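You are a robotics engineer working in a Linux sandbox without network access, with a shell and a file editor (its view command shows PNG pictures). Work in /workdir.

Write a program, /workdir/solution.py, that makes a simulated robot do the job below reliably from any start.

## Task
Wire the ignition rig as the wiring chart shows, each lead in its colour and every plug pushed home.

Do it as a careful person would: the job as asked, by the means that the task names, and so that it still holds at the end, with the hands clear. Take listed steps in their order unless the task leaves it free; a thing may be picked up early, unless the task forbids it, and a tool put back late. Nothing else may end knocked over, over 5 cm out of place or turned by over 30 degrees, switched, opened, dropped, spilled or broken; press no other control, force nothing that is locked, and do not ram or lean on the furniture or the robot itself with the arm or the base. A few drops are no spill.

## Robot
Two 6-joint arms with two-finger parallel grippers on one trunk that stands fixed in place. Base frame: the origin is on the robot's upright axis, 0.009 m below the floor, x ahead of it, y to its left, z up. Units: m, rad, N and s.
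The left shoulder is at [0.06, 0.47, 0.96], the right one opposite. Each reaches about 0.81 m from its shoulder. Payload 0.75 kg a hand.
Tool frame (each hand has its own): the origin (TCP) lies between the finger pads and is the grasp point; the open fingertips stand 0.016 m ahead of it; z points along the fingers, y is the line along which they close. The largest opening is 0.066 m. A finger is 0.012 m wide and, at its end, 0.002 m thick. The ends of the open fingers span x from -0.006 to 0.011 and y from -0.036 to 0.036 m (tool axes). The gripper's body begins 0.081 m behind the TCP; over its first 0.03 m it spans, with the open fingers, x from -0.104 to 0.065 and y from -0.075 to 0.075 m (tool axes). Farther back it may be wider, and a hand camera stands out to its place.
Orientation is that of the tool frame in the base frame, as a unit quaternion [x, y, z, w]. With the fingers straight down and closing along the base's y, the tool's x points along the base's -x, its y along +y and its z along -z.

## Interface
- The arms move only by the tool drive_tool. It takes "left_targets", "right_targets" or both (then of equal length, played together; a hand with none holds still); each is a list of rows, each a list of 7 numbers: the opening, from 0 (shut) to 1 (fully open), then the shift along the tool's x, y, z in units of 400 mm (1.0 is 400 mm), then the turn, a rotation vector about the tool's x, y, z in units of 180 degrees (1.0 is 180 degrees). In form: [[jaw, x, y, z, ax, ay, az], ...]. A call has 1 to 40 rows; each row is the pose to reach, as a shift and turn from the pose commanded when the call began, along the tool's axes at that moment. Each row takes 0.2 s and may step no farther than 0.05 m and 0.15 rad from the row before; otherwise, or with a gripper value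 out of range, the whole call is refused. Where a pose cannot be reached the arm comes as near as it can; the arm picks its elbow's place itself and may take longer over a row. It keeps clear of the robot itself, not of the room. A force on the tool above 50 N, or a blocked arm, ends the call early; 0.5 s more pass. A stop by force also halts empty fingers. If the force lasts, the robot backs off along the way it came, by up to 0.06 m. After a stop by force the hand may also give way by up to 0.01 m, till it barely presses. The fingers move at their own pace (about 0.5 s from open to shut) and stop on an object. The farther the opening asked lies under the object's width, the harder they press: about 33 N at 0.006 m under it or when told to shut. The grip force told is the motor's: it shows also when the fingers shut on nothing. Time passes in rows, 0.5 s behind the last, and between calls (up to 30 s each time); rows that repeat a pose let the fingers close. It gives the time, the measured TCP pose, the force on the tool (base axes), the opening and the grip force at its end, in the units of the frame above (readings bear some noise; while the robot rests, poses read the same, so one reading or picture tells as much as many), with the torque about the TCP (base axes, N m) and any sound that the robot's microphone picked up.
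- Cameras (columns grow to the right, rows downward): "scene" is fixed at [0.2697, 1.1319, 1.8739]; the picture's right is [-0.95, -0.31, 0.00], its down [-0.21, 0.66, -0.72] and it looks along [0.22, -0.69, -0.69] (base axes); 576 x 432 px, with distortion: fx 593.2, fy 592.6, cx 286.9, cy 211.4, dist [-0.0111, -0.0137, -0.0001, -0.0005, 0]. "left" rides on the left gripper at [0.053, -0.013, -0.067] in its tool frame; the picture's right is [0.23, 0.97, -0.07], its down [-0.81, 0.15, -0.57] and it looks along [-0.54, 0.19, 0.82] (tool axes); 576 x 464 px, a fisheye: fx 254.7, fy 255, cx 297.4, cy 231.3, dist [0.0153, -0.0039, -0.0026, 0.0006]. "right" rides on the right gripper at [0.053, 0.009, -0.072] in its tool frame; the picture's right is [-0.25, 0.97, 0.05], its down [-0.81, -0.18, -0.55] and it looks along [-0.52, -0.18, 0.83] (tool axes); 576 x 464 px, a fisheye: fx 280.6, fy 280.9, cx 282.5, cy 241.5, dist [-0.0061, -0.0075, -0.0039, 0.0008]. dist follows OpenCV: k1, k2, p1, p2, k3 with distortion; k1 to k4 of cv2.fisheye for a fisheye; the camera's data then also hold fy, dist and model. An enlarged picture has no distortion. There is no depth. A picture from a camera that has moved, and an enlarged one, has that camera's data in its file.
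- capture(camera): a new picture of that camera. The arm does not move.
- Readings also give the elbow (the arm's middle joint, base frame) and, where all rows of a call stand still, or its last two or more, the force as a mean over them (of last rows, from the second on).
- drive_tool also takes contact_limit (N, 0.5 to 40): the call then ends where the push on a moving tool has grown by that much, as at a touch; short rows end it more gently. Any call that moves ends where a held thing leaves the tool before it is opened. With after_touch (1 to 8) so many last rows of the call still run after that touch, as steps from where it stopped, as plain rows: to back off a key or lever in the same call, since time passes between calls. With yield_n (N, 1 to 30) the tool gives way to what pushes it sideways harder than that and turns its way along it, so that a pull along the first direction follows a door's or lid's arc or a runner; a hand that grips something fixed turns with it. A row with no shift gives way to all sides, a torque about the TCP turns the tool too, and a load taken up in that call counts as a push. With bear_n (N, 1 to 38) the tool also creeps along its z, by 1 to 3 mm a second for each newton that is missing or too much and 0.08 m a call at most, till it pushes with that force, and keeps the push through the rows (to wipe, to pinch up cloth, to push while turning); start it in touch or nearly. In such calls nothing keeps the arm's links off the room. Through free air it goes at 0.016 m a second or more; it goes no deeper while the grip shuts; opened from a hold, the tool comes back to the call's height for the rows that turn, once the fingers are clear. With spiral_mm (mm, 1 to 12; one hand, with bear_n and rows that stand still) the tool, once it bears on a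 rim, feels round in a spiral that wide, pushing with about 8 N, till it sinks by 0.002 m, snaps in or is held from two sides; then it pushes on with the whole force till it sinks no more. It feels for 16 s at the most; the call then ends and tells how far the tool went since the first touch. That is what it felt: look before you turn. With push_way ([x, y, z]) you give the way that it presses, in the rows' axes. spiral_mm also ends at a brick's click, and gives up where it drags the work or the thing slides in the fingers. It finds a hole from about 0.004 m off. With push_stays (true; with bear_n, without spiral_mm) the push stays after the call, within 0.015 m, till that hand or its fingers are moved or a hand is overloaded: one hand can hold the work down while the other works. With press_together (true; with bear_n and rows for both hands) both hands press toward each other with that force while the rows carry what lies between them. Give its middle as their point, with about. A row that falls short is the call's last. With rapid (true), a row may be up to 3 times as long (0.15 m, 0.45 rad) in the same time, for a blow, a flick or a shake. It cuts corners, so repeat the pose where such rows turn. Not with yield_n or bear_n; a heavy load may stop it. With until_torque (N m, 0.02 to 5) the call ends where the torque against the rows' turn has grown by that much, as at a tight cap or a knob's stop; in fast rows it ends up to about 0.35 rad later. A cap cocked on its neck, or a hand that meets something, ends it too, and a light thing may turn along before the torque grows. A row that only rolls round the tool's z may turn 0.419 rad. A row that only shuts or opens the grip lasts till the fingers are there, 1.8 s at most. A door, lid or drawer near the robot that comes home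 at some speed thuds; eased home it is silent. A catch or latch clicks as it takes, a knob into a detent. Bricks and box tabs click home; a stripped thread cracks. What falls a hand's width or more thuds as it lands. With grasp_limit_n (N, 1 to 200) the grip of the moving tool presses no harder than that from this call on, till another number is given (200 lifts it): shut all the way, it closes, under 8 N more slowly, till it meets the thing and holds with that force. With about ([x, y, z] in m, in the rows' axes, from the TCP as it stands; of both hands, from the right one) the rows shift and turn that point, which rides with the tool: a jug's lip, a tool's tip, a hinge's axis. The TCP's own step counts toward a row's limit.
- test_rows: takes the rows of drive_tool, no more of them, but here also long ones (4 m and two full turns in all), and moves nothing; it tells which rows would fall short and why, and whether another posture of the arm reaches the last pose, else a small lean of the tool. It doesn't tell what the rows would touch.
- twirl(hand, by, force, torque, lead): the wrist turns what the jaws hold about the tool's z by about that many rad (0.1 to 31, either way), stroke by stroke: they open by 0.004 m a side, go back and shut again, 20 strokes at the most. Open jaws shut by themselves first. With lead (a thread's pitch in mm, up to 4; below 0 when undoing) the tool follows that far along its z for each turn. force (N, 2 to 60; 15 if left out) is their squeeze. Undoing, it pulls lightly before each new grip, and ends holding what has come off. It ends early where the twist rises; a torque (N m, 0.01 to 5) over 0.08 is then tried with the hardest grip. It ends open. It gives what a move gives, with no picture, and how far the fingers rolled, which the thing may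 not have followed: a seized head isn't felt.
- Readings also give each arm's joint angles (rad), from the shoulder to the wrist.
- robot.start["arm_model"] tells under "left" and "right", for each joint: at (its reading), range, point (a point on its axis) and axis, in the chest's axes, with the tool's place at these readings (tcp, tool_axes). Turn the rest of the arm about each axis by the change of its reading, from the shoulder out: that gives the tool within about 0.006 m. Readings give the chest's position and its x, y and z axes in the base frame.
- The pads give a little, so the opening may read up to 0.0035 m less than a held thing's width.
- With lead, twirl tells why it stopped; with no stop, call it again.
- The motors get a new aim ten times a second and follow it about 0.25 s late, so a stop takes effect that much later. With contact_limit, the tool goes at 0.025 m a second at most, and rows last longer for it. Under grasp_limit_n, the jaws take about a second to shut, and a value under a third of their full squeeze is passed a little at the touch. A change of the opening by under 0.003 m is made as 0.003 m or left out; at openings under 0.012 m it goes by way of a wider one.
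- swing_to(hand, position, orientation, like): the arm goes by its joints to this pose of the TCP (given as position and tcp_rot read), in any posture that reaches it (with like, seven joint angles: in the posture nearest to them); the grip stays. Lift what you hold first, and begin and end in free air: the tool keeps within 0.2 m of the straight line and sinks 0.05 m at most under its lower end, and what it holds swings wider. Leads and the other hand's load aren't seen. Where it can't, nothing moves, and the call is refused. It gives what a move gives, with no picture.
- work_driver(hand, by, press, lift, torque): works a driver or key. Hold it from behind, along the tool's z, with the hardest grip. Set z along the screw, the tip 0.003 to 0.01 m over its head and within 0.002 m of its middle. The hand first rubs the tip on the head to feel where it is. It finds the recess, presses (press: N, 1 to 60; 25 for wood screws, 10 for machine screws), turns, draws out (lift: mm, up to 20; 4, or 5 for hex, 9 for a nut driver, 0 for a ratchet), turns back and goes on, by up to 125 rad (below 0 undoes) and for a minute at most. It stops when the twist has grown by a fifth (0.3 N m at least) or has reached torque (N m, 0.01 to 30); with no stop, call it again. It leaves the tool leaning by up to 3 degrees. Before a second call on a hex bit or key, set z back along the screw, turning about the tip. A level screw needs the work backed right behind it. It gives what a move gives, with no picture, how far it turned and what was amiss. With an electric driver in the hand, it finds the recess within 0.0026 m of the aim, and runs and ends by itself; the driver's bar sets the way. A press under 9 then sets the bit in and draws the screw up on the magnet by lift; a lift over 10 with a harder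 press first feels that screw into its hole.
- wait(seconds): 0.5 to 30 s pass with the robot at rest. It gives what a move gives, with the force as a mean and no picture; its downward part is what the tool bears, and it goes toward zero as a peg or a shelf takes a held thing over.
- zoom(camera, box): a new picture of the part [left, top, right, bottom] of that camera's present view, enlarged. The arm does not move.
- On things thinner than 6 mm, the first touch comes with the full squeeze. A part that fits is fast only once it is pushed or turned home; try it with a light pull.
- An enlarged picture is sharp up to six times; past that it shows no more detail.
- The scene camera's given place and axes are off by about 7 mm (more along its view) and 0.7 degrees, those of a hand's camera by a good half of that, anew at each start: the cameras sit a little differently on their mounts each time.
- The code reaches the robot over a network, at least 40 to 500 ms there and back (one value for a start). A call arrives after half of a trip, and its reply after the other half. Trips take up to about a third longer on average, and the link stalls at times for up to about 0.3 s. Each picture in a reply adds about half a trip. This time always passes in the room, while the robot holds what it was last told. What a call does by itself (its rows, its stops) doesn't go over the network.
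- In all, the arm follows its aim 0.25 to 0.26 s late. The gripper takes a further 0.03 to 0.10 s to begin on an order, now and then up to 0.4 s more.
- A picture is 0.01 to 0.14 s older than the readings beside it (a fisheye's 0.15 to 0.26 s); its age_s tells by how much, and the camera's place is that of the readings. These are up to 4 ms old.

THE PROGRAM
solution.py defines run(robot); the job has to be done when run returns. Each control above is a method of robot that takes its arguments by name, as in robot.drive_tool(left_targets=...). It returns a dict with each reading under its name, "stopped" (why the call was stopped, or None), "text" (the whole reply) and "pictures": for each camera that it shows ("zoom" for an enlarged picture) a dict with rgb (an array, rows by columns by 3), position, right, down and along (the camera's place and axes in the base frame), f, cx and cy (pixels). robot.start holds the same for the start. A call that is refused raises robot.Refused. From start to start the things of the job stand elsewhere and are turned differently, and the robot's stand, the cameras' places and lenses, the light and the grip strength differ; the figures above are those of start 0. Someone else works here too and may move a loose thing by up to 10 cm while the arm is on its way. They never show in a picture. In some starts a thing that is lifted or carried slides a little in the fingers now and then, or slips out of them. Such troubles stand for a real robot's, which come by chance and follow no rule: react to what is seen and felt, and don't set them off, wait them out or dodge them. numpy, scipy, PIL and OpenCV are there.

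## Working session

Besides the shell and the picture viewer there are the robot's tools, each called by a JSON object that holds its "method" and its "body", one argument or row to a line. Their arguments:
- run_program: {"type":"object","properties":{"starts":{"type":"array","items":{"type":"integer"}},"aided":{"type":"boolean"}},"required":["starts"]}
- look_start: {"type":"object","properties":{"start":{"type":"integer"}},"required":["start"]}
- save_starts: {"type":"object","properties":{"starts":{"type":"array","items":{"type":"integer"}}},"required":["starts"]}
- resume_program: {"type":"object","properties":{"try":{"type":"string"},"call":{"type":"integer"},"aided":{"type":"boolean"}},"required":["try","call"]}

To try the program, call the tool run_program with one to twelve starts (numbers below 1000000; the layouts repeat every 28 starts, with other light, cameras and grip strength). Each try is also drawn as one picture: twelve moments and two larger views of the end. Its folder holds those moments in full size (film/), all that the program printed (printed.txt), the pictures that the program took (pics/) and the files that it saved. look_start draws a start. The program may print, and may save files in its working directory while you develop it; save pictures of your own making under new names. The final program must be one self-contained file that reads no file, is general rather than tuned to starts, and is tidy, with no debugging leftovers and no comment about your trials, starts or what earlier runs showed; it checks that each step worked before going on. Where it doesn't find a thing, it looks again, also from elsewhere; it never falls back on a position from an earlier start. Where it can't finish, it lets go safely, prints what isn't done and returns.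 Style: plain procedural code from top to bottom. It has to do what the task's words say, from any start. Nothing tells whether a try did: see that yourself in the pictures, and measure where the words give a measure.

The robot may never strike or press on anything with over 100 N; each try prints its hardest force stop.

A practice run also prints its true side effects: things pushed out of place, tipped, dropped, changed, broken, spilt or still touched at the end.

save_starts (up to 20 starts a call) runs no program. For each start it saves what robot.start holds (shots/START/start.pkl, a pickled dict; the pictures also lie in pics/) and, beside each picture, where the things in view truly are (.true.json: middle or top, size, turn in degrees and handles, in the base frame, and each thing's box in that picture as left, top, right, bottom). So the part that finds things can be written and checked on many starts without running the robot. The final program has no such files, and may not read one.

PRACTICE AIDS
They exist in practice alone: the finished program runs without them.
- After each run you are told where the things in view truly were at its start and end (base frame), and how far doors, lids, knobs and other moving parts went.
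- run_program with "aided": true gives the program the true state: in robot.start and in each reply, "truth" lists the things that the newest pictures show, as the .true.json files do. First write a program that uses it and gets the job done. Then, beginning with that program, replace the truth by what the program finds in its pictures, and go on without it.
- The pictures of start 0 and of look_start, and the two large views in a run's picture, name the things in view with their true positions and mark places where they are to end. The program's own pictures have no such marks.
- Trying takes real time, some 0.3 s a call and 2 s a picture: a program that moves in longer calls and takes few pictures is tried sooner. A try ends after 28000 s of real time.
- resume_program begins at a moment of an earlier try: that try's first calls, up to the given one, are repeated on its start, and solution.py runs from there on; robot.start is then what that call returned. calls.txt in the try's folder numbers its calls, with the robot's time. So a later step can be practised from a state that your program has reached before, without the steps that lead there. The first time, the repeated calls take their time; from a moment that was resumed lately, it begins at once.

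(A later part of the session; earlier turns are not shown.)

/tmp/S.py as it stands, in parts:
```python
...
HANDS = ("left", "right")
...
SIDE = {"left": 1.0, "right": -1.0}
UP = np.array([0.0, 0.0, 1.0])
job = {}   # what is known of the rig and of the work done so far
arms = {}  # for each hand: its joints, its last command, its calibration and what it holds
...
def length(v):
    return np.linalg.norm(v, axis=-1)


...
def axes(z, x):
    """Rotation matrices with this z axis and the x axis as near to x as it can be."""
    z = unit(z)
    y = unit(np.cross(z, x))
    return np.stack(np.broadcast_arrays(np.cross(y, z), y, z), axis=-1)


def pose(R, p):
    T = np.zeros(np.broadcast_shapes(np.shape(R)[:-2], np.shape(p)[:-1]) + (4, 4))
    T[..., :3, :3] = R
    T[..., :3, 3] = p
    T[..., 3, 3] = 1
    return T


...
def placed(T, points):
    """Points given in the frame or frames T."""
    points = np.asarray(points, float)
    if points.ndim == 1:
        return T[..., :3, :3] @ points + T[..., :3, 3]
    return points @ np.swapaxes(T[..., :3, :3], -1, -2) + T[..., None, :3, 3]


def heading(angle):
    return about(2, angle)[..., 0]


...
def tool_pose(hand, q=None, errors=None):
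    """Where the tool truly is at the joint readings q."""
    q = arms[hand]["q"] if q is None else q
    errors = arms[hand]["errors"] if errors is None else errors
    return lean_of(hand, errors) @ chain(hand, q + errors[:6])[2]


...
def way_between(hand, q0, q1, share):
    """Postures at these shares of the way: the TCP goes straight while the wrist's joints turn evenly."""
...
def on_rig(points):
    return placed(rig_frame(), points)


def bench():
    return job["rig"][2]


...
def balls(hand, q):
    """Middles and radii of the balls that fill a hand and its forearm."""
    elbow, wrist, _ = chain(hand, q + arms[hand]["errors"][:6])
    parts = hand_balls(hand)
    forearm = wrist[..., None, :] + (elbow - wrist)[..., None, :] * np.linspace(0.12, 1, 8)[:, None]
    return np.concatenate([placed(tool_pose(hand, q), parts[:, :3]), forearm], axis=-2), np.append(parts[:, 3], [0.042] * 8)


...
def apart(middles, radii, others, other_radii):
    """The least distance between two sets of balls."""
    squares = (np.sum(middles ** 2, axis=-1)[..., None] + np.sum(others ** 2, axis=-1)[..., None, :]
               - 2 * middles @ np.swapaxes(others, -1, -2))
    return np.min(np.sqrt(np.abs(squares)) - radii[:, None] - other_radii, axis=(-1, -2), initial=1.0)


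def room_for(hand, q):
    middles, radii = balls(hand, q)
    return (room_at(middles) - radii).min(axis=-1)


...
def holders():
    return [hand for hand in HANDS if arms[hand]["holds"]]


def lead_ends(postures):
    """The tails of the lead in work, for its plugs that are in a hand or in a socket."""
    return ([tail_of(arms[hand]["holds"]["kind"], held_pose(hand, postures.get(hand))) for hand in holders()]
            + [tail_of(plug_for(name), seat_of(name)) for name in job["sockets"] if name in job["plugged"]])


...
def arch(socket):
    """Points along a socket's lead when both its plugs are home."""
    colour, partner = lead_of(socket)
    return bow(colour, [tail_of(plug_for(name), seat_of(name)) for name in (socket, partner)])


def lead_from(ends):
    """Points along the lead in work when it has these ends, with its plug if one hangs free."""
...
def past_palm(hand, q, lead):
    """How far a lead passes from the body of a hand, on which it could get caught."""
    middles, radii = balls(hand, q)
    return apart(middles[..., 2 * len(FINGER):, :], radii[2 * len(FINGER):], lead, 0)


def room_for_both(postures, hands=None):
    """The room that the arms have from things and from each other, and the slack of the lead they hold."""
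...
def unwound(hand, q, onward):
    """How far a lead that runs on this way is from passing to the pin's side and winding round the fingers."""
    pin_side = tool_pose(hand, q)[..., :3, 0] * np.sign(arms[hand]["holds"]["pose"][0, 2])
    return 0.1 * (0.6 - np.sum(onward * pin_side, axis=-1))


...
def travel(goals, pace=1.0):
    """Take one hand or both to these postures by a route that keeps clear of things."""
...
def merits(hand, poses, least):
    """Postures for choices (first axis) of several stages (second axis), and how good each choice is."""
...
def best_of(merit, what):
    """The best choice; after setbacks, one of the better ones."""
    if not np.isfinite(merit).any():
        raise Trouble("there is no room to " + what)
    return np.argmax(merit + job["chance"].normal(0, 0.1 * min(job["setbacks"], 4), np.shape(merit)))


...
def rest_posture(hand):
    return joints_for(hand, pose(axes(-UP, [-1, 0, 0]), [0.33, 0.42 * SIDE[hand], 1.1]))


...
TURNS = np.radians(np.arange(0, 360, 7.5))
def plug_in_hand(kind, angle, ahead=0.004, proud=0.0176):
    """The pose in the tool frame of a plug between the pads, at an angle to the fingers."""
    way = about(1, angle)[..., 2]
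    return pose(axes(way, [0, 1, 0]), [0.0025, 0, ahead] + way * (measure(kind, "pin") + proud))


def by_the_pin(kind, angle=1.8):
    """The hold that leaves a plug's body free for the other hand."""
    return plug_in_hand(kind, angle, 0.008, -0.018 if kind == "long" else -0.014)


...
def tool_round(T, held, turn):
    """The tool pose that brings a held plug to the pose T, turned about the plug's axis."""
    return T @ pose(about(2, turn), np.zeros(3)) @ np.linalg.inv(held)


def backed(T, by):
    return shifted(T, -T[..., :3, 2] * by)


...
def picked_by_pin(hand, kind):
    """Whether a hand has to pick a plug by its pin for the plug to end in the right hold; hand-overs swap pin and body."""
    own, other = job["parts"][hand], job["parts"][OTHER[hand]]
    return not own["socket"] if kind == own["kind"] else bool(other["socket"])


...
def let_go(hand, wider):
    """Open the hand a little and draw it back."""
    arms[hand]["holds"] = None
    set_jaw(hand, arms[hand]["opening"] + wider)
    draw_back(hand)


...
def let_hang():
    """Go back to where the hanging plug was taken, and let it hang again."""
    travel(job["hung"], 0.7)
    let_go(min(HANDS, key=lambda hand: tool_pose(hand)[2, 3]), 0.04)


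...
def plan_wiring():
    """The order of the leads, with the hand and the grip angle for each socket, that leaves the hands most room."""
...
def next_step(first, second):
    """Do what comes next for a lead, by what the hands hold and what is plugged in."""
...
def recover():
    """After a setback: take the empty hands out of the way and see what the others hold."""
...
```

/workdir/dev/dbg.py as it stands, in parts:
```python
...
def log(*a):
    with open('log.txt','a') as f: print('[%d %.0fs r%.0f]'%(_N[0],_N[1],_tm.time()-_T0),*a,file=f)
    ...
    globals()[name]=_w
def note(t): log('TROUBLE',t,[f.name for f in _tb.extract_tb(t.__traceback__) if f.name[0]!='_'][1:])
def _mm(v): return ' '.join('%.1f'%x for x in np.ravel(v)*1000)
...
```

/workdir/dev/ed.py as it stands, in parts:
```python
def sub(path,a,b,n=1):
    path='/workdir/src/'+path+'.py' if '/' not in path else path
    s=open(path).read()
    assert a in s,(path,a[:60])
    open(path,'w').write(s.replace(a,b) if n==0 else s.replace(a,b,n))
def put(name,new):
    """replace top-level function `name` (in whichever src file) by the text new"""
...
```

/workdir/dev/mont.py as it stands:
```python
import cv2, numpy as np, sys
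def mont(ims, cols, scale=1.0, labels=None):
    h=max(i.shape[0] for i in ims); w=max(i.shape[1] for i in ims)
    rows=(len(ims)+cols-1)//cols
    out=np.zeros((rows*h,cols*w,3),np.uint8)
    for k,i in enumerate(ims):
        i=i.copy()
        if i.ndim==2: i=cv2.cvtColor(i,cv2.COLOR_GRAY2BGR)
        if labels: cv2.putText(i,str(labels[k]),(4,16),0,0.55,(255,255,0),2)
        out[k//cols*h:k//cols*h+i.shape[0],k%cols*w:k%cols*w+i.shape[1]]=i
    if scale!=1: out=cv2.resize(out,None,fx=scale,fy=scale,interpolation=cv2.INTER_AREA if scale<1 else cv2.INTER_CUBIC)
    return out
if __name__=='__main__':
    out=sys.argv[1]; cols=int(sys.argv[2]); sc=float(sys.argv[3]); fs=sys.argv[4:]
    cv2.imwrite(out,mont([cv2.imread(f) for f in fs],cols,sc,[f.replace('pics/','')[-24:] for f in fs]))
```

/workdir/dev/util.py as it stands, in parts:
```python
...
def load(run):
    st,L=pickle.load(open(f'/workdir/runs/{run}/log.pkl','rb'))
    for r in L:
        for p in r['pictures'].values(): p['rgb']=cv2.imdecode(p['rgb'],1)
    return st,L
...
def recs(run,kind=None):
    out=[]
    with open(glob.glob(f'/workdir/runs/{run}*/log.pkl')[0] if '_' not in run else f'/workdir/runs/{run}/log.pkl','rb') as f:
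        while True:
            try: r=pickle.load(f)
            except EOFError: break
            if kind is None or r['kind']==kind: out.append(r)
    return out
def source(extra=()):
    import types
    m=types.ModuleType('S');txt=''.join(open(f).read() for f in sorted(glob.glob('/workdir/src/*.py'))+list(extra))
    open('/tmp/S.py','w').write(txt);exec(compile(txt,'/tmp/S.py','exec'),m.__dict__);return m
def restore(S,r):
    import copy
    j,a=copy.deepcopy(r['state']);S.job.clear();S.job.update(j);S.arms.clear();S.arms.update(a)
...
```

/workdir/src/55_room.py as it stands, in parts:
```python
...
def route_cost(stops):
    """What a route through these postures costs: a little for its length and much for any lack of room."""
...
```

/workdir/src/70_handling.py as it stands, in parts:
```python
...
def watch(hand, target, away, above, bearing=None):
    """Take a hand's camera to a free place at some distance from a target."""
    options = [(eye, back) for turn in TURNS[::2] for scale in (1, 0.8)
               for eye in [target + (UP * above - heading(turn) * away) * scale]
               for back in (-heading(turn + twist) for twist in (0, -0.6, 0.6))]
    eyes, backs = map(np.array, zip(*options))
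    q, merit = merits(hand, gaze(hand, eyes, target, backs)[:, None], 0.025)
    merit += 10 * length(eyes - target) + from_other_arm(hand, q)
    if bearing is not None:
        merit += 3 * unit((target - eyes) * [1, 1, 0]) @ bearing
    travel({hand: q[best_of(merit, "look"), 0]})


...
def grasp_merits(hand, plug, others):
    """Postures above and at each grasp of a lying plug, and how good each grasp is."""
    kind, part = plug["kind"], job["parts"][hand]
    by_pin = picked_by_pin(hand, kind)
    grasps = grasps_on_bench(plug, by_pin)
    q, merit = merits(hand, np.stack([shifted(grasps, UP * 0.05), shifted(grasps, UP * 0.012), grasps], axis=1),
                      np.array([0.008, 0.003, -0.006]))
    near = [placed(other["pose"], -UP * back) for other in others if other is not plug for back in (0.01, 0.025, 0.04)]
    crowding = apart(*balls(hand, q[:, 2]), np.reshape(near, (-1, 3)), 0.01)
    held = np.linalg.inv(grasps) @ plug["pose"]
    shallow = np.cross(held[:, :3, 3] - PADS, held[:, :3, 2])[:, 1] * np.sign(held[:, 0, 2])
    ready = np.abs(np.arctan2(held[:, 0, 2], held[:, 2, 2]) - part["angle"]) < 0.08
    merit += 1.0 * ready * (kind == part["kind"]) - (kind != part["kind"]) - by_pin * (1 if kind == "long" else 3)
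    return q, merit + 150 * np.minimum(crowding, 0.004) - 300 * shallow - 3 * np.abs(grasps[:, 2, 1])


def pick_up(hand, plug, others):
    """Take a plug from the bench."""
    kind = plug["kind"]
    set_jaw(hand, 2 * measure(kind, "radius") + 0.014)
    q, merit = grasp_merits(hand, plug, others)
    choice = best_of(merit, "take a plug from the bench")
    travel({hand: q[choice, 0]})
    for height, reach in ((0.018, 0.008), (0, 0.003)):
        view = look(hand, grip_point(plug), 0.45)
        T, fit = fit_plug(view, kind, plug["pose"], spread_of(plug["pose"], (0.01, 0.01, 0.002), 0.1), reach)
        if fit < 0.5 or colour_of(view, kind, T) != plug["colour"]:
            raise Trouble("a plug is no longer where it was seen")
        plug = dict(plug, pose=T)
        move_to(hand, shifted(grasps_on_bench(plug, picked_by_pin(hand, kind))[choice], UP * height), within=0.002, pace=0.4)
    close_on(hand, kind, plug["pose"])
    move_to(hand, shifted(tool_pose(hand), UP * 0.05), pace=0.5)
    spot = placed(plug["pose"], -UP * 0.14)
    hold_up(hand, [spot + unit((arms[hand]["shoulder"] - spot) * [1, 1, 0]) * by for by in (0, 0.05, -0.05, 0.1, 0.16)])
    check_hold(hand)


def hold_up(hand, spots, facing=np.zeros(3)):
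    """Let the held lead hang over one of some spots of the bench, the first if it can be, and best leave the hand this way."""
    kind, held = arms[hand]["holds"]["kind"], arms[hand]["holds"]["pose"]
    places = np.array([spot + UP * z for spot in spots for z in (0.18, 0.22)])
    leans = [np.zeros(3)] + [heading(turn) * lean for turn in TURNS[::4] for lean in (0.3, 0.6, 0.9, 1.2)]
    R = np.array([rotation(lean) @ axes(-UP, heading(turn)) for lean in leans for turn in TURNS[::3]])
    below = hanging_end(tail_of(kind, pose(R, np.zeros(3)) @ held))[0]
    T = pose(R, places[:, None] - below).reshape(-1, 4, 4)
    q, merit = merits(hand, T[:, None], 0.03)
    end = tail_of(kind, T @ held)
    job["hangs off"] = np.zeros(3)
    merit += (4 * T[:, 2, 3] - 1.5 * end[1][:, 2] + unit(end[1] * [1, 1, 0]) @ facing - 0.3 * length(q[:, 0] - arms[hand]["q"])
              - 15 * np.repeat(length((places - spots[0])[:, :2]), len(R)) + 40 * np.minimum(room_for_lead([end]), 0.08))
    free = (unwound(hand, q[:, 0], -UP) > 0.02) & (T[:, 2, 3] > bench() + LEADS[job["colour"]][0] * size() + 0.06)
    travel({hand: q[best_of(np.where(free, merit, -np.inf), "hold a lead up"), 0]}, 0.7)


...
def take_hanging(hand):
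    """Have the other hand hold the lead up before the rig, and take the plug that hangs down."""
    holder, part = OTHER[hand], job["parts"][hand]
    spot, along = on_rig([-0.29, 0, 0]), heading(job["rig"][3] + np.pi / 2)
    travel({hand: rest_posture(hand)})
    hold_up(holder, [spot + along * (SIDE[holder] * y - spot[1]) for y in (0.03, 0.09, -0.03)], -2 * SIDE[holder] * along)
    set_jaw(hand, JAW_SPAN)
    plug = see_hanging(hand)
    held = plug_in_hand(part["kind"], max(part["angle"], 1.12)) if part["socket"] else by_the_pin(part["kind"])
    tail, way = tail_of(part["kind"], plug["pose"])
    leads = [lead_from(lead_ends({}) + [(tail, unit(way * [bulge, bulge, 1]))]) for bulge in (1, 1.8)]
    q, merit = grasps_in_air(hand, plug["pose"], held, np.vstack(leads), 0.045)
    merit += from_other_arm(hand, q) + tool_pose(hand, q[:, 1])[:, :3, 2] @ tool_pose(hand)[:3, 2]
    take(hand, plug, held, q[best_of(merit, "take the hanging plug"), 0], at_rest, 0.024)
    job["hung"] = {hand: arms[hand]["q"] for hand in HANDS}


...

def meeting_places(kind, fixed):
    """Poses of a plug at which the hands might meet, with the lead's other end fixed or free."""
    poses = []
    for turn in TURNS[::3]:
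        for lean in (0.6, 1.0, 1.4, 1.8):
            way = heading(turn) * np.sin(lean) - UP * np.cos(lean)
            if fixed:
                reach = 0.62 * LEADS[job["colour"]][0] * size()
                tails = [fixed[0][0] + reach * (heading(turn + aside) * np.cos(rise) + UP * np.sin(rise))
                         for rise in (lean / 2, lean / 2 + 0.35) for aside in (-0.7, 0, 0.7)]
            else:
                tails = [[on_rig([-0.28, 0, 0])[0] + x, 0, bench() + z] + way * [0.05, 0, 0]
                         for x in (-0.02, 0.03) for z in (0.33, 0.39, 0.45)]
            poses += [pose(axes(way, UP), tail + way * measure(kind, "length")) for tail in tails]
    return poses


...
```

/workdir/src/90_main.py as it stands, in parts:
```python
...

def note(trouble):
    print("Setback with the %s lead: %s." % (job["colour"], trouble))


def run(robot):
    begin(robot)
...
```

```bash
cd /workdir && cat dev/t5.py dev/build.sh dev/show.sh dev/ed.py dev/views.py dev/util.py
```

```text
# offline smoke test of planning-only functions with stubbed motion
from util import *
import time
S=source()
V=len(sys.argv)>2
r=[x for x in recs('010_start18','mark') if x['name']=='cal'][0]
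RIGS=pickle.load(open('rigs.pkl','rb'))
rng=np.random.default_rng(1);dist=[0]
def move(goals,pace=1):
    for h,q in goals.items():
        dist[0]+=S.length(q-S.arms[h]['q']);S.arms[h]['q']=np.array(q)
        if V: print('   move',h,S.tool_pose(h)[:3,3].round(2),'z',S.tool_pose(h)[:3,2].round(1),'x',S.tool_pose(h)[:3,0].round(1),np.round(q,1))
S.move=move
def set_jaw(h,o,**k): S.arms[h]['jaw']=o; S.arms[h]['opening']=o if o else S.arms[h]['opening']-.009
S.set_jaw=set_jaw
S.check_hold=lambda h:1
S.wait=lambda s:None
def take(hand,plug,held,before,*a):
    S.travel({hand:before})
    grasp=S.pose(S.axes(plug["pose"][:3, 2], S.tool_pose(hand, before)[:3, 1]), plug["pose"][:3, 3]) @ np.linalg.inv(held)
    S.move_to(hand,grasp);set_jaw(hand,S.width_at(plug['kind'],held)+.007); set_jaw(hand,0); S.arms[hand]['holds']=dict(kind=plug['kind'],pose=held)
S.take=take
def see_hanging(hand):
    near=S.lead_from(S.lead_ends({}))[-2]; out=np.arctan2(*(near - S.arms[hand]["shoulder"])[1::-1])
    S.watch(hand, near, 0.28, .1, S.heading(out + .3 * S.SIDE[hand]))
    S.job['hangs off']=rng.normal(0,.025,3)
    return dict(kind=S.job['parts'][hand]['kind'],pose=S.pose(S.axes([*rng.normal(0,.3,2),-1],[0,1,0]),near-S.UP*.03+S.job['hangs off']),hangs=True)
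S.see_hanging=see_hanging
def find_plug():
    P=S.job['parts'];return (sorted(S.HANDS,key=lambda h:(not P[h]['socket'],P[h]['kind']!='long',(h=='left')==(S.job['colour']=='green')))[0],None,None)
S.find_plug=find_plug
def pick_up(h,a,b):
    kind=S.job['parts'][h]['kind']
    S.travel({h:S.joints_for(h,S.pose(S.axes(-S.UP,[-.3,-S.SIDE[h],0]),S.on_rig([-.15,.33*S.SIDE[h],.07])))})
    set_jaw(h,.025);set_jaw(h,0);S.arms[h]['holds']=dict(kind=kind,pose=S.plug_in_hand(kind,rng.choice([1.3,1.57,-1.57]),.008,.0145));S.job['hangs off']=np.zeros(3)
S.pick_up=pick_up
def plug_in(h,s,turn):
    S.move_to(h,S.over_socket(h,s,turn,-S.measure(S.plug_for(s),'pin')));S.job['plugged'].append(s)
    S.let_go(h,.009);S.travel({h:S.rest_posture(h)})
S.plug_in=plug_in
for n in ('pick_up','take_hanging','let_hang','bring_both','bring_one','hand_over'):
    def w(*a,f=getattr(S,n),n=n):
        t=time.time();dist[0]=0;print(n,*[x for x in a if isinstance(x,str)],end='\n' if V else '');r=f(*a);print('(%.0fs %.0f); '%(time.time()-t,dist[0]),end='');return r
    setattr(S,n,w)
for s in map(int,sys.argv[1].split(',')):
    restore(S,r);print('\nSTART',s)
    for h in S.HANDS: S.arms[h].update(trim=np.zeros((2,6)),holds=None)
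    S.job.update(plugged=[],sockets=[],lying=[],leads=np.zeros((0,3)),setbacks=0,chance=np.random.default_rng(0),rig=np.array(RIGS[s]))
    for step in S.plan_wiring():
        print('\n',step[0],end=': ')
        try: S.wire(*step)
        except S.Trouble as e:
            print('TROUBLE',e,end='')
            for h in S.HANDS: S.arms[h].update(holds=None,q=S.rest_posture(h))
            S.job['plugged']=list({*S.job['plugged'],*S.job['sockets']})
#!/bin/bash
cd /workdir
if [ -z "$1" ]; then cat src/*.py > solution.py; else cat src/*.py "$@" > solution.py; fi
python3 -m py_compile solution.py
#!/bin/bash
# compact log view: show.sh run [extra-exclude-regex]
grep -Ev "steer|  rest |MARK push_home|PLAN|File |^$|Traceback${2:+|$2}" /workdir/runs/$1/log.txt | sed -E 's/ r[0-9]+\]/]/; s/proud.shallow/ps/; s/ tail \(array.*//' | cut -c1-${W:-170} | uniq -c | sed -E 's/^ +1 //; s/^ +([0-9]+) /\1x /'

def sub(path,a,b,n=1):
    path='/workdir/src/'+path+'.py' if '/' not in path else path
    s=open(path).read()
    assert a in s,(path,a[:60])
    open(path,'w').write(s.replace(a,b) if n==0 else s.replace(a,b,n))
def put(name,new):
    """replace top-level function `name` (in whichever src file) by the text new"""
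    import glob,re
    for p in sorted(glob.glob('/workdir/src/*.py')):
        s=open(p).read();m=re.search(r'^def %s\(.*?(?=^\S|\Z)'%name,s,re.S|re.M)
        if m:
            open(p,'w').write(s[:m.start()]+(new.strip('\n')+'\n\n\n' if new else '')+s[m.end():]);return
    raise KeyError(name)
# usage: views.py run from to [cols scale] [who filter]
from util import *
run,a,b=sys.argv[1],int(sys.argv[2]),int(sys.argv[3])
cols=int(sys.argv[4]) if len(sys.argv)>4 else 4
side=int(sys.argv[5]) if len(sys.argv)>5 else 320
flt=sys.argv[6] if len(sys.argv)>6 else ''
ims=[]
for r in recs(run,'view'):
    if a<=r['n']<=b and (not flt or any(f in r['who'][:1] for f in flt.split(','))):
        im=cv2.imdecode(r['view']['rgb'],1);s=side/max(im.shape[:2]);im=cv2.resize(im,None,fx=s,fy=s,interpolation=cv2.INTER_AREA)
        c=np.zeros((side,side,3),np.uint8);c[:im.shape[0],:im.shape[1]]=np.clip(im*1.25,0,255)[:side,:side]
        cv2.putText(c,'%d %s %s'%(r['n'],r['view']['hand'][0],r['who'][0]),(3,14),0,.5,(0,255,255),1,cv2.LINE_AA);ims.append(c)
while len(ims)%cols: ims.append(ims[0]*0)
save('views',np.vstack([np.hstack(ims[i:i+cols]) for i in range(0,len(ims),cols)]))
import sys,pickle,cv2,numpy as np,glob
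sys.path.insert(0,'/workdir/dev')
from mont import mont
def load(run):
    st,L=pickle.load(open(f'/workdir/runs/{run}/log.pkl','rb'))
    for r in L:
        for p in r['pictures'].values(): p['rgb']=cv2.imdecode(p['rgb'],1)
    return st,L
def save(name,im): cv2.imwrite(f'/workdir/v/{name}.png',im[...,::-1] if im.ndim==3 else im)
def recs(run,kind=None):
    out=[]
    with open(glob.glob(f'/workdir/runs/{run}*/log.pkl')[0] if '_' not in run else f'/workdir/runs/{run}/log.pkl','rb') as f:
        while True:
            try: r=pickle.load(f)
            except EOFError: break
            if kind is None or r['kind']==kind: out.append(r)
    return out
def source(extra=()):
    import types
    m=types.ModuleType('S');txt=''.join(open(f).read() for f in sorted(glob.glob('/workdir/src/*.py'))+list(extra))
    open('/tmp/S.py','w').write(txt);exec(compile(txt,'/tmp/S.py','exec'),m.__dict__);return m
def restore(S,r):
    import copy
    j,a=copy.deepcopy(r['state']);S.job.clear();S.job.update(j);S.arms.clear();S.arms.update(a)
    if 'view' in r:
        v=dict(r['view']);v['hands']=[(np.linalg.inv(S.tool_pose(h))@v['pose'],a[h]['opening']) for h in a];v['rgb']=cv2.imdecode(v['rgb'],1);return S.prepared(v)
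np.set_printoptions(precision=4,suppress=True,linewidth=200)
def draw(S,v,plugs,gain=1.2):
    im=np.clip(v['rgb']*gain,0,255).astype(np.uint8)
    for p in plugs:
        _,uv,_=S.plug_outline(v,p['kind'],p['pose'],.0012)
        for u in uv: cv2.circle(im,tuple(np.rint(u*8).astype(int)),6,(0,255,255),-1,cv2.LINE_AA,3)
        if len(uv): cv2.putText(im,'%s %s %.2f'%(p.get('colour',''),p['kind'][0],p['fit']),tuple((uv.mean(0)+[10,-10]).astype(int)),0,.5,(255,255,255),1,cv2.LINE_AA)
    return im
```

```bash
cd /workdir/dev && cat > t6.py <<'E'
from util import *
S=source()
r=[x for x in recs('010_start18','mark') if x['name']=='cal'][0]
RIGS=pickle.load(open('rigs.pkl','rb'))
for s in range(int(sys.argv[1]),int(sys.argv[2])):
    restore(S,r)
    for h in S.HANDS: S.arms[h].update(trim=np.zeros((2,6)),holds=None,q=S.rest_posture(h))
    S.job.update(plugged=[],sockets=[],lying=[],leads=np.zeros((0,3)),setbacks=0,chance=np.random.default_rng(0),rig=np.array(RIGS[s]))
    p=S.plan_wiring()
    print(s,np.round(RIGS[s],2)[[0,1,3,4]],' | '.join('%s %s%.0f/%.1f %s%.0f/%.1f'%(c[0]+b['socket'][-1]*(c=='red'),a['hand'][0],np.degrees(a['angle']),a['merit'],b['hand'][0],np.degrees(b['angle']),b['merit']) for c,a,b in p))
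E
(python3 t6.py 0 6 > /tmp/a & python3 t6.py 6 12 >/tmp/b; wait); cat /tmp/a /tmp/b
```

```text
0 [ 0.59  0.   -0.28  0.99] r2 r65/5.6 l48/5.1 | r1 r65/4.8 l48/5.3 | b r65/2.8 l65/5.7 | r3 r65/3.7 r48/4.4 | r4 l65/3.0 r48/5.7 | y l65/3.9 l65/5.6 | g l65/4.3 r65/5.6
1 [0.6  0.11 0.14 0.98] r3 r65/5.2 l48/4.6 | r1 l65/4.8 l48/5.7 | b r72/1.8 l65/5.7 | r4 l72/2.6 r48/4.7 | y r72/2.4 l65/5.6 | r2 l72/3.0 l43/1.3 | g l65/4.1 r65/5.5
2 [ 0.59 -0.07 -0.17  0.99] r2 l65/5.4 r48/4.7 | r1 r65/4.9 l43/5.1 | b r65/2.9 l65/5.7 | r3 r65/3.7 r48/4.7 | r4 r65/3.2 r48/5.7 | y r65/3.3 l65/5.6 | g l65/4.2 r65/5.6
3 [0.58 0.1  0.14 1.06] r3 r65/5.7 l48/4.5 | r1 r65/4.1 l48/5.7 | b l65/3.2 r65/4.6 | r4 l72/3.5 r43/5.1 | y r65/3.6 l65/5.6 | r2 l72/3.8 l48/0.8 | g l65/4.7 r65/5.6
4 [0.58 0.11 0.03 1.01] r3 r65/5.5 l48/4.7 | r1 l65/4.6 l48/5.7 | b r65/2.4 l65/5.7 | r4 l65/3.3 r43/5.0 | r2 l65/3.4 l48/1.5 | y l65/4.2 l65/5.6 | g l65/4.4 r65/5.6
5 [ 0.53 -0.02 -0.21  1.01] r2 r65/5.7 l48/5.4 | r1 r65/5.2 l48/5.7 | b r65/3.0 l65/5.7 | r3 r65/4.0 r48/5.1 | r4 r65/3.9 r48/5.7 | y r65/2.9 l65/5.6 | g l65/4.4 r65/5.6
6 [0.55 0.04 0.17 1.04] r2 r65/5.7 l43/5.6 | r1 r65/4.5 l48/5.7 | b r65/2.9 l65/5.7 | r3 r65/3.4 r48/3.8 | r4 r72/3.6 r48/5.5 | y r65/4.0 l65/5.6 | g l65/4.6 r65/5.6
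7 [ 0.57 -0.1  -0.24  0.93] r2 l65/5.3 r48/5.1 | r1 r65/4.7 l43/4.9 | b r65/2.5 l65/5.6 | r3 r65/3.3 r48/5.2 | r4 r65/2.8 r48/5.7 | y r65/3.4 l65/5.6 | g l65/3.4 r65/5.6
8 [ 0.56 -0.07 -0.17  0.98] r2 l65/5.6 r48/5.0 | r1 r65/5.0 l48/5.3 | b r65/2.8 l65/5.7 | r3 r65/3.8 r48/5.0 | r4 r65/3.1 r48/5.7 | y r65/3.3 l65/5.6 | g l65/3.9 r65/5.6
9 [ 0.55 -0.01  0.21  0.91] r2 r65/5.7 l48/5.3 | r1 r65/3.9 l48/5.7 | b r65/2.0 l65/5.7 | r3 r65/2.4 r48/4.4 | r4 r65/2.5 r48/5.6 | y r65/3.2 l65/5.6 | g l65/2.7 r65/5.6
10 [ 0.56 -0.13 -0.14  1.04] r2 l65/5.1 r48/5.6 | r1 r65/5.4 l43/5.2 | b r65/3.4 l65/5.7 | r3 r65/4.3 r48/4.9 | r4 r65/3.6 r48/5.7 | y r65/4.2 l65/5.6 | g l65/4.1 r65/5.6
11 [ 0.53 -0.06  0.17  0.98] r2 r65/5.7 l48/5.1 | r1 r65/4.6 l48/5.7 | b r65/2.6 l65/5.7 | r3 r65/3.5 r48/4.7 | r4 r65/3.1 r48/5.7 | g l65/4.5 r65/5.6 | y r65/3.1 l65/5.6
```

View /workdir/start0/pics/000_scene.png

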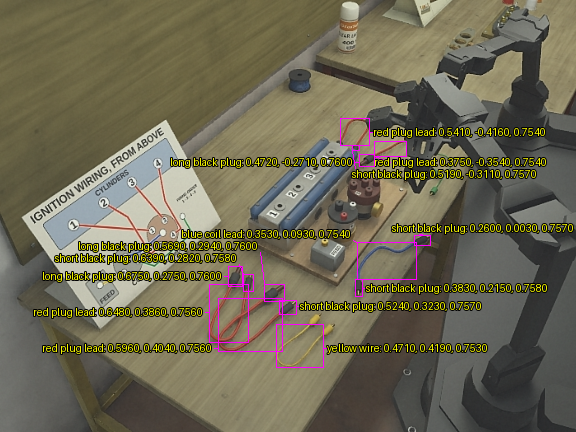

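```bash
cd /workdir/dev && cat > t7.py <<'E'
from util import *
S=source()
r=[x for x in recs('010_start18','mark') if x['name']=='cal'][0]
RIGS=pickle.load(open('rigs.pkl','rb'))
rng=np.random.default_rng(0)
for s in (18,0,5):
    restore(S,r)
    for h in S.HANDS: S.arms[h].update(trim=np.zeros((2,6)),holds=None,q=S.rest_posture(h),jaw=.036,opening=.036)
    S.job.update(plugged=[],sockets=[],lying=[],leads=np.zeros((0,3)),setbacks=0,chance=np.random.default_rng(0),rig=np.array(RIGS[s]))
    print(s,S.on_rig([-.29,0,0]))
    hand='left'
    for ang in (1.4,1.57,1.8):
      for y in (-.09,-.03,.03):
        row=[]
        for z in (.1,.14,.18,.22,.26):
            ok=[]
            for k in range(12):
                p=S.on_rig([-.29,0,0]);p[1]=y;p[2]+=z;p+=rng.normal(0,.025,3)
                T=S.pose(S.axes([*rng.normal(0,.3,2),-1],[0,1,0]),p)
                g=S.tool_round(T,S.by_the_pin('long',ang),S.TURNS)
                q,m=S.merits(hand,np.stack([S.backed(g,.06),g],1),.012)
                ok.append(np.isfinite(m).sum())
            row.append('%2d/%2d'%(min(ok),np.median(ok)))
        print('  ',ang,y,row)
E
python3 t7.py
```

```text
18 [0.2769 0.0359 0.74  ]
   1.4 -0.09 [' 0/ 3', ' 1/ 9', ' 6/13', ' 7/14', ' 9/16']
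   1.4 -0.03 [' 0/ 3', ' 0/ 5', ' 6/12', '11/20', '11/20']
   1.4 0.03 [' 0/ 1', ' 1/10', ' 0/20', '10/20', '18/23']
   1.57 -0.09 [' 0/ 1', ' 0/ 1', ' 0/ 4', ' 1/16', ' 8/16']
   1.57 -0.03 [' 0/ 0', ' 0/ 5', ' 3/11', ' 0/16', ' 8/19']
   1.57 0.03 [' 0/ 0', ' 0/ 3', ' 0/ 8', ' 5/15', '13/21']
   1.8 -0.09 [' 0/ 0', ' 0/ 1', ' 0/ 3', ' 0/ 6', ' 5/12']
   1.8 -0.03 [' 0/ 0', ' 0/ 0', ' 0/ 3', ' 1/ 7', ' 8/14']
   1.8 0.03 [' 0/ 0', ' 0/ 1', ' 0/ 5', ' 4/14', ' 7/17']
0 [0.3135 0.0793 0.74  ]
   1.4 -0.09 [' 0/ 2', ' 0/ 5', ' 1/ 8', ' 7/15', '15/16']
   1.4 -0.03 [' 0/ 5', ' 0/ 9', ' 0/13', '14/19', '17/20']
   1.4 0.03 [' 0/ 5', ' 0/10', ' 3/14', '11/20', '20/22']
   1.57 -0.09 [' 0/ 0', ' 0/ 0', ' 2/11', ' 3/16', '10/17']
   1.57 -0.03 [' 0/ 0', ' 0/ 6', ' 0/ 8', ' 6/10', ' 9/19']
   1.57 0.03 [' 0/ 4', ' 0/ 3', ' 2/10', ' 9/20', ' 7/20']
   1.8 -0.09 [' 0/ 0', ' 0/ 2', ' 0/ 3', ' 1/ 7', ' 5/13']
   1.8 -0.03 [' 0/ 0', ' 0/ 0', ' 0/ 7', ' 0/12', ' 7/19']
   1.8 0.03 [' 0/ 1', ' 0/ 4', ' 0/ 5', ' 0/ 8', ' 4/13']
5 [0.244  0.0408 0.74  ]
   1.4 -0.09 [' 0/ 0', ' 0/ 4', ' 1/ 8', ' 8/16', '15/17']
   1.4 -0.03 [' 0/ 0', ' 0/ 3', ' 2/17', ' 3/18', '10/22']
   1.4 0.03 [' 0/ 1', ' 0/ 5', ' 5/10', ' 9/20', '13/23']
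   1.57 -0.09 [' 0/ 0', ' 0/ 0', ' 1/ 7', ' 3/10', ' 6/15']
   1.57 -0.03 [' 0/ 0', ' 0/ 4', ' 0/ 9', ' 8/16', '15/21']
   1.57 0.03 [' 0/ 1', ' 0/ 2', ' 2/ 5', ' 3/15', '10/18']
   1.8 -0.09 [' 0/ 0', ' 0/ 0', ' 0/ 0', ' 0/ 6', ' 0/16']
   1.8 -0.03 [' 0/ 0', ' 0/ 0', ' 0/ 1', ' 0/ 7', ' 5/16']
   1.8 0.03 [' 0/ 0', ' 0/ 2', ' 0/10', ' 4/ 9', ' 5/14']
```

```bash
cd /workdir && cat > /tmp/e.py <<'E'
import sys; sys.path.insert(0,'dev')
from ed import *
sub('70_handling','''    ready = np.abs(np.arctan2(held[:, 0, 2], held[:, 2, 2]) - part["angle"]) < 0.08
    merit += 1.0 * ready * (kind == part["kind"]) - (kind != part["kind"]) - by_pin * (1 if kind == "long" else 3)
''','''    ready = np.maximum(3 - 9 * np.abs(np.arctan2(held[:, 0, 2], held[:, 2, 2]) - part["angle"]), 0)
    merit += ready * (kind == part["kind"] and not by_pin) + (3 - by_pin if kind == "long" else -3 * by_pin)
''')
sub('70_handling','''    spot = placed(plug["pose"], -UP * 0.14)
''','''    spot = placed(plug["pose"], -UP * 0.14) * [1, 1, 0] + UP * (bench() + 0.19)
''')
sub('70_handling','''    """Let the held lead hang over one of some spots of the bench, the first if it can be, and best leave the hand this way."""''',
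'''    """Let the held lead hang down to one of some spots, the first if it can be, and best leave the hand this way."""''')
sub('70_handling','for z in (0.18, 0.22)])','for z in (0, 0.04)])')
sub('70_handling','''on_rig([-0.29, 0, 0]), heading(job["rig"][3] + np.pi / 2)''','''on_rig([-0.29, 0, 0.18 if part["socket"] else 0.3]), heading(job["rig"][3] + np.pi / 2)''')
sub('70_handling','''def meeting_places(''','''def lay_down(hand):
    """Put the held plug down on the bench beside the rig, or as near to it as its lead allows."""
    places = on_rig([(x, y * SIDE[hand], z) for x in (-0.27, -0.16) for y in (0.1, 0.25, 0.38) for z in (0.05, 0.1, 0.2)])
    T = pose(axes(-UP, heading(TURNS[::4])), places[:, None]).reshape(-1, 4, 4)
    q, merit = merits(hand, T[:, None], 0.01)
    merit += T[:, :3, 3] @ [10, 20 * SIDE[hand], -50]
    travel({hand: q[best_of(np.where(room_for_both({hand: q[:, 0]}) > 0, merit, -np.inf), "put a plug down"), 0]}, 0.6)
    let_go(hand, 0.02)


def meeting_places(''')
put('wire','''
def free_hands():
    """Put down whatever the hands hold and take them away from the rig."""
    for attempt in range(4):
        try:
            if len(holders()) == 2 and attempt < 2:
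                let_hang()
            for hand in holders():
                lay_down(hand) if attempt < 3 else let_go(hand, 0.02)
            for hand in HANDS:
                travel({hand: rest_posture(hand)})
            return
        except (Trouble, job["robot"].Refused) as trouble:
            note(trouble)


def wire(colour, first, second):
    """Put one lead in, with some patience for setbacks."""
    job.update(colour=colour, sockets=[first["socket"], second["socket"]], setbacks=0)
    recovered = 0
    for _ in range(18):
        try:
            if recovered < job["setbacks"]:
                recovered = job["setbacks"]
                recover()
            if set(job["sockets"]) <= set(job["plugged"]):
                job["leads"] = np.vstack([job["leads"], arch(first["socket"])])
                break
            next_step(first, second)
        except (Trouble, job["robot"].Refused) as trouble:
            note(trouble)
            if job["setbacks"] > 4:
                break
    free_hands()
''')
put('note','''
def note(trouble):
    job["setbacks"] += 1
    print("Setback: %s." % trouble)
''')
sub('dev/dbg.py',"def note(t): log(","def note(t): job['setbacks']+=1;log(")
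sub('dev/t5.py',"S.job.update(plugged","S.job.update(robot=type('R',(),dict(Refused=KeyError)),plugged")
sub('dev/t5.py',"""    kind=S.job['parts'][h]['kind']
""","""    kind='long' if S.job['colour']=='red' else S.job['parts'][h]['kind']
""")
sub('dev/t5.py',"pose=S.plug_in_hand(kind,rng.choice([1.3,1.57,-1.57]),.008,.0145))","pose=S.by_the_pin(kind,1.6) if S.picked_by_pin(h,kind) else S.plug_in_hand(kind,rng.choice([1.3,1.57,-1.57] if kind=='long' else [1.15,1.3]),.008,.0145))")
sub('dev/t5.py',"'hand_over'):","'hand_over','lay_down'):")
E
python3 /tmp/e.py && cd dev && (python3 t5.py 18 > /tmp/a 2>&1 & python3 t5.py 5 > /tmp/b 2>&1; wait); cat /tmp/a /tmp/b
```

```text
START 18

 red: pick_up left(0s 1); hand_over right(3s 7); hand_over left(3s 2); take_hanging right(0s 13); bring_both right near left tower(0s 3); bring_one left cylinder 2(0s 1); 
 red: pick_up left(0s 2); hand_over right(3s 6); hand_over left(3s 2); take_hanging right(0s 10); bring_both right far left tower(1s 8); bring_one left cylinder 1(0s 1); 
 blue: pick_up left(0s 2); take_hanging right(0s 8); bring_both right centre tower(1s 7); bring_one left coil tower(1s 2); 
 red: pick_up right(0s 2); hand_over left(3s 6); take_hanging right(0s 10); bring_both right far right tower(0s 8); hand_over right(5s 5); bring_one right cylinder 3(3s 4); 
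 red: pick_up right(0s 2); hand_over left(4s 6); take_hanging right(0s 10); bring_both right near right tower(0s 2); hand_over right(5s 5); bring_one right cylinder 4(3s 4); 
 yellow: pick_up left(0s 2); take_hanging right(1s 10); bring_both right coil plus(0s 6); bring_one left feed(1s 1); 
 green: pick_up right(0s 2); take_hanging left(1s 10); bring_both left coil minus(0s 7); bring_one right points(2s 3); 
START 5

 red: pick_up left(0s 1); hand_over right(4s 6); hand_over left(3s 2); take_hanging right(1s 15); bring_both right near left tower(0s 3); bring_one left cylinder 2(0s 0); 
 red: pick_up left(0s 2); hand_over right(3s 6); hand_over left(3s 2); take_hanging right(1s 14); bring_both right far left tower(1s 3); bring_one left cylinder 1(0s 1); 
 blue: pick_up left(0s 2); take_hanging right(0s 8); bring_both right centre tower(1s 8); bring_one left coil tower(1s 2); 
 red: pick_up right(0s 2); hand_over left(4s 6); take_hanging rightSetback: no clear way was found for the arms.
take_hanging rightSetback: no clear way was found for the arms.
take_hanging rightSetback: no clear way was found for the arms.
take_hanging rightSetback: no clear way was found for the arms.
take_hanging rightSetback: no clear way was found for the arms.
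lay_down leftSetback: no clear way was found for the arms.
lay_down left(3s 8); 
 red: pick_up right(0s 2); hand_over left(4s 6); take_hanging rightSetback: no clear way was found for the arms.
take_hanging rightSetback: no clear way was found for the arms.
take_hanging rightSetback: no clear way was found for the arms.
take_hanging rightSetback: no clear way was found for the arms.
take_hanging right(2s 18); bring_both right near right tower(0s 3); hand_over right(6s 3); bring_one right cylinder 4(2s 2); 
 yellow: pick_up left(0s 2); take_hanging right(1s 10); bring_both right coil plus(1s 8); bring_one left feed(1s 1); 
 green: pick_up right(0s 2); take_hanging left(1s 9); bring_both left coil minus(1s 6); bring_one right points(2s 3); 
```

```bash
cd /workdir/dev && cat >> t5.py <<'E'
E
python3 - <<'E'
import sys
sys.path.insert(0,'/workdir/dev')
from ed import *
sub('/workdir/dev/t5.py',"for s in map(int","""_tr=S.travel
def travel(goals,pace=1):
    try: _tr(goals,pace)
    except S.Trouble:
        for h,g in goals.items():
            way=S.way_between(h,S.arms[h]['q'],g,np.linspace(0,1,9));ends=S.lead_ends({h:way});P={k:S.arms[k]['q'] for k in S.HANDS};P[h]=way
            mm=lambda v:np.round(v*1000).astype(int)
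            print('\\n  FAIL',sys._getframe(1).f_code.co_name,h,way[0].round(1),g.round(1),S.tool_pose(h,way[[0,-1]])[:,:3,3].round(2).tolist(),'room',mm(S.room_for(h,way)),'arms',mm(S.apart(*S.balls('left',P['left']),*S.balls('right',P['right']))),*(('unw',mm(S.unwound(h,way,-S.UP)),'palm',mm(S.past_palm(h,way,S.lead_from(ends)))) if S.arms[h]['holds'] else ()))
        raise
S.travel=travel
for s in map(int""")
E
python3 t5.py 5 2>&1 | grep FAIL | head -4
```

```text
  FAIL hold_up left [ 1.6  0.3  1.3 -0.9  1.2  2.6] [ 1.6  0.2  1.1 -1.2  1.7 -1.4] [[0.21, -0.03, 1.07], [0.25, 0.07, 1.25]] room [48 48 48 48 48 48 48 48 48] arms [307 310 320 335 324 327 338 362 374] unw [ 28  -5 -22 -19   4  41  83 121 146] palm [98 98 98 98 98 98 98 98 98]
  FAIL hold_up left [ 1.6  0.3  1.3 -0.9  1.2  2.6] [ 1.6  0.2  1.3 -1.2  1.6 -1.3] [[0.21, -0.03, 1.07], [0.25, 0.07, 1.21]] room [48 48 48 48 48 48 48 48 48] arms [307 310 320 332 320 323 334 360 365] unw [ 28  -4 -21 -19   3  39  82 120 146] palm [98 98 98 98 98 98 98 98 98]
  FAIL hold_up left [ 1.6  0.3  1.3 -0.9  1.2  2.6] [ 1.6  0.2  1.1 -1.2  1.7 -1.4] [[0.21, -0.03, 1.07], [0.25, 0.07, 1.25]] room [48 48 48 48 48 48 48 48 48] arms [307 310 320 335 324 327 338 362 374] unw [ 28  -5 -22 -19   4  41  83 121 146] palm [98 98 98 98 98 98 98 98 98]
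  FAIL hold_up left [ 1.6  0.3  1.3 -0.9  1.2  2.6] [ 1.5  0.1  1.3 -0.9  1.6 -1. ] [[0.21, -0.03, 1.07], [0.26, 0.1, 1.2]] room [48 48 48 48 48 48 48 48 48] arms [307 310 320 337 329 327 336 356 389] unw [ 28   0 -15 -16  -3  23  55  88 115] palm [98 98 98 98 98 98 98 98 98]
```

```bash
cd /workdir && cat > /tmp/e.py <<'E'
import sys; sys.path.insert(0,'dev')
from ed import *
s=open('src/55_room.py').read().rstrip('\n')+'''


def travel_to_best(hand, q, merit, what, pace=1.0):
    """Take a hand to the best of some postures, with the way there taken into account."""
    choices, rest = [], merit.copy()
    while len(choices) < 12 and np.isfinite(rest).any():
        choices.append(rest.argmax())
        rest[length(q - q[choices[-1]]) < 0.7] = -np.inf
    costs = [min(route_cost([{hand: arms[hand]["q"]}, {hand: q[k]}])[0], 25) for k in choices]
    travel({hand: q[choices[best_of(merit[choices] - 0.3 * np.array(costs), what)]]}, pace)


'''
open('src/55_room.py','w').write(s)
sub('70_handling','''travel({hand: q[best_of(merit, "look"), 0]})''','''travel_to_best(hand, q[:, 0], merit, "look")''')
sub('70_handling','''travel({hand: q[best_of(np.where(free, merit, -np.inf), "hold a lead up"), 0]}, 0.7)''','''travel_to_best(hand, q[:, 0], np.where(free, merit, -np.inf), "hold a lead up", 0.7)''')
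sub('70_handling','''travel({hand: q[best_of(np.where(room_for_both({hand: q[:, 0]}) > 0, merit, -np.inf), "put a plug down"), 0]}, 0.6)''','''travel_to_best(hand, q[:, 0], np.where(room_for_both({hand: q[:, 0]}) > 0, merit, -np.inf), "put a plug down", 0.6)''')
E
python3 /tmp/e.py && cd dev && (python3 t5.py 5,1 > /tmp/a 2>&1 & python3 t5.py 7,9 > /tmp/b 2>&1; wait); cat /tmp/a /tmp/b | grep -E "START|FAIL|Setback|Error|line" | cut -c1-330; cd .. && dev/build.sh dev/dbg.py
```

```text
START 5
START 1
START 7
START 9
```

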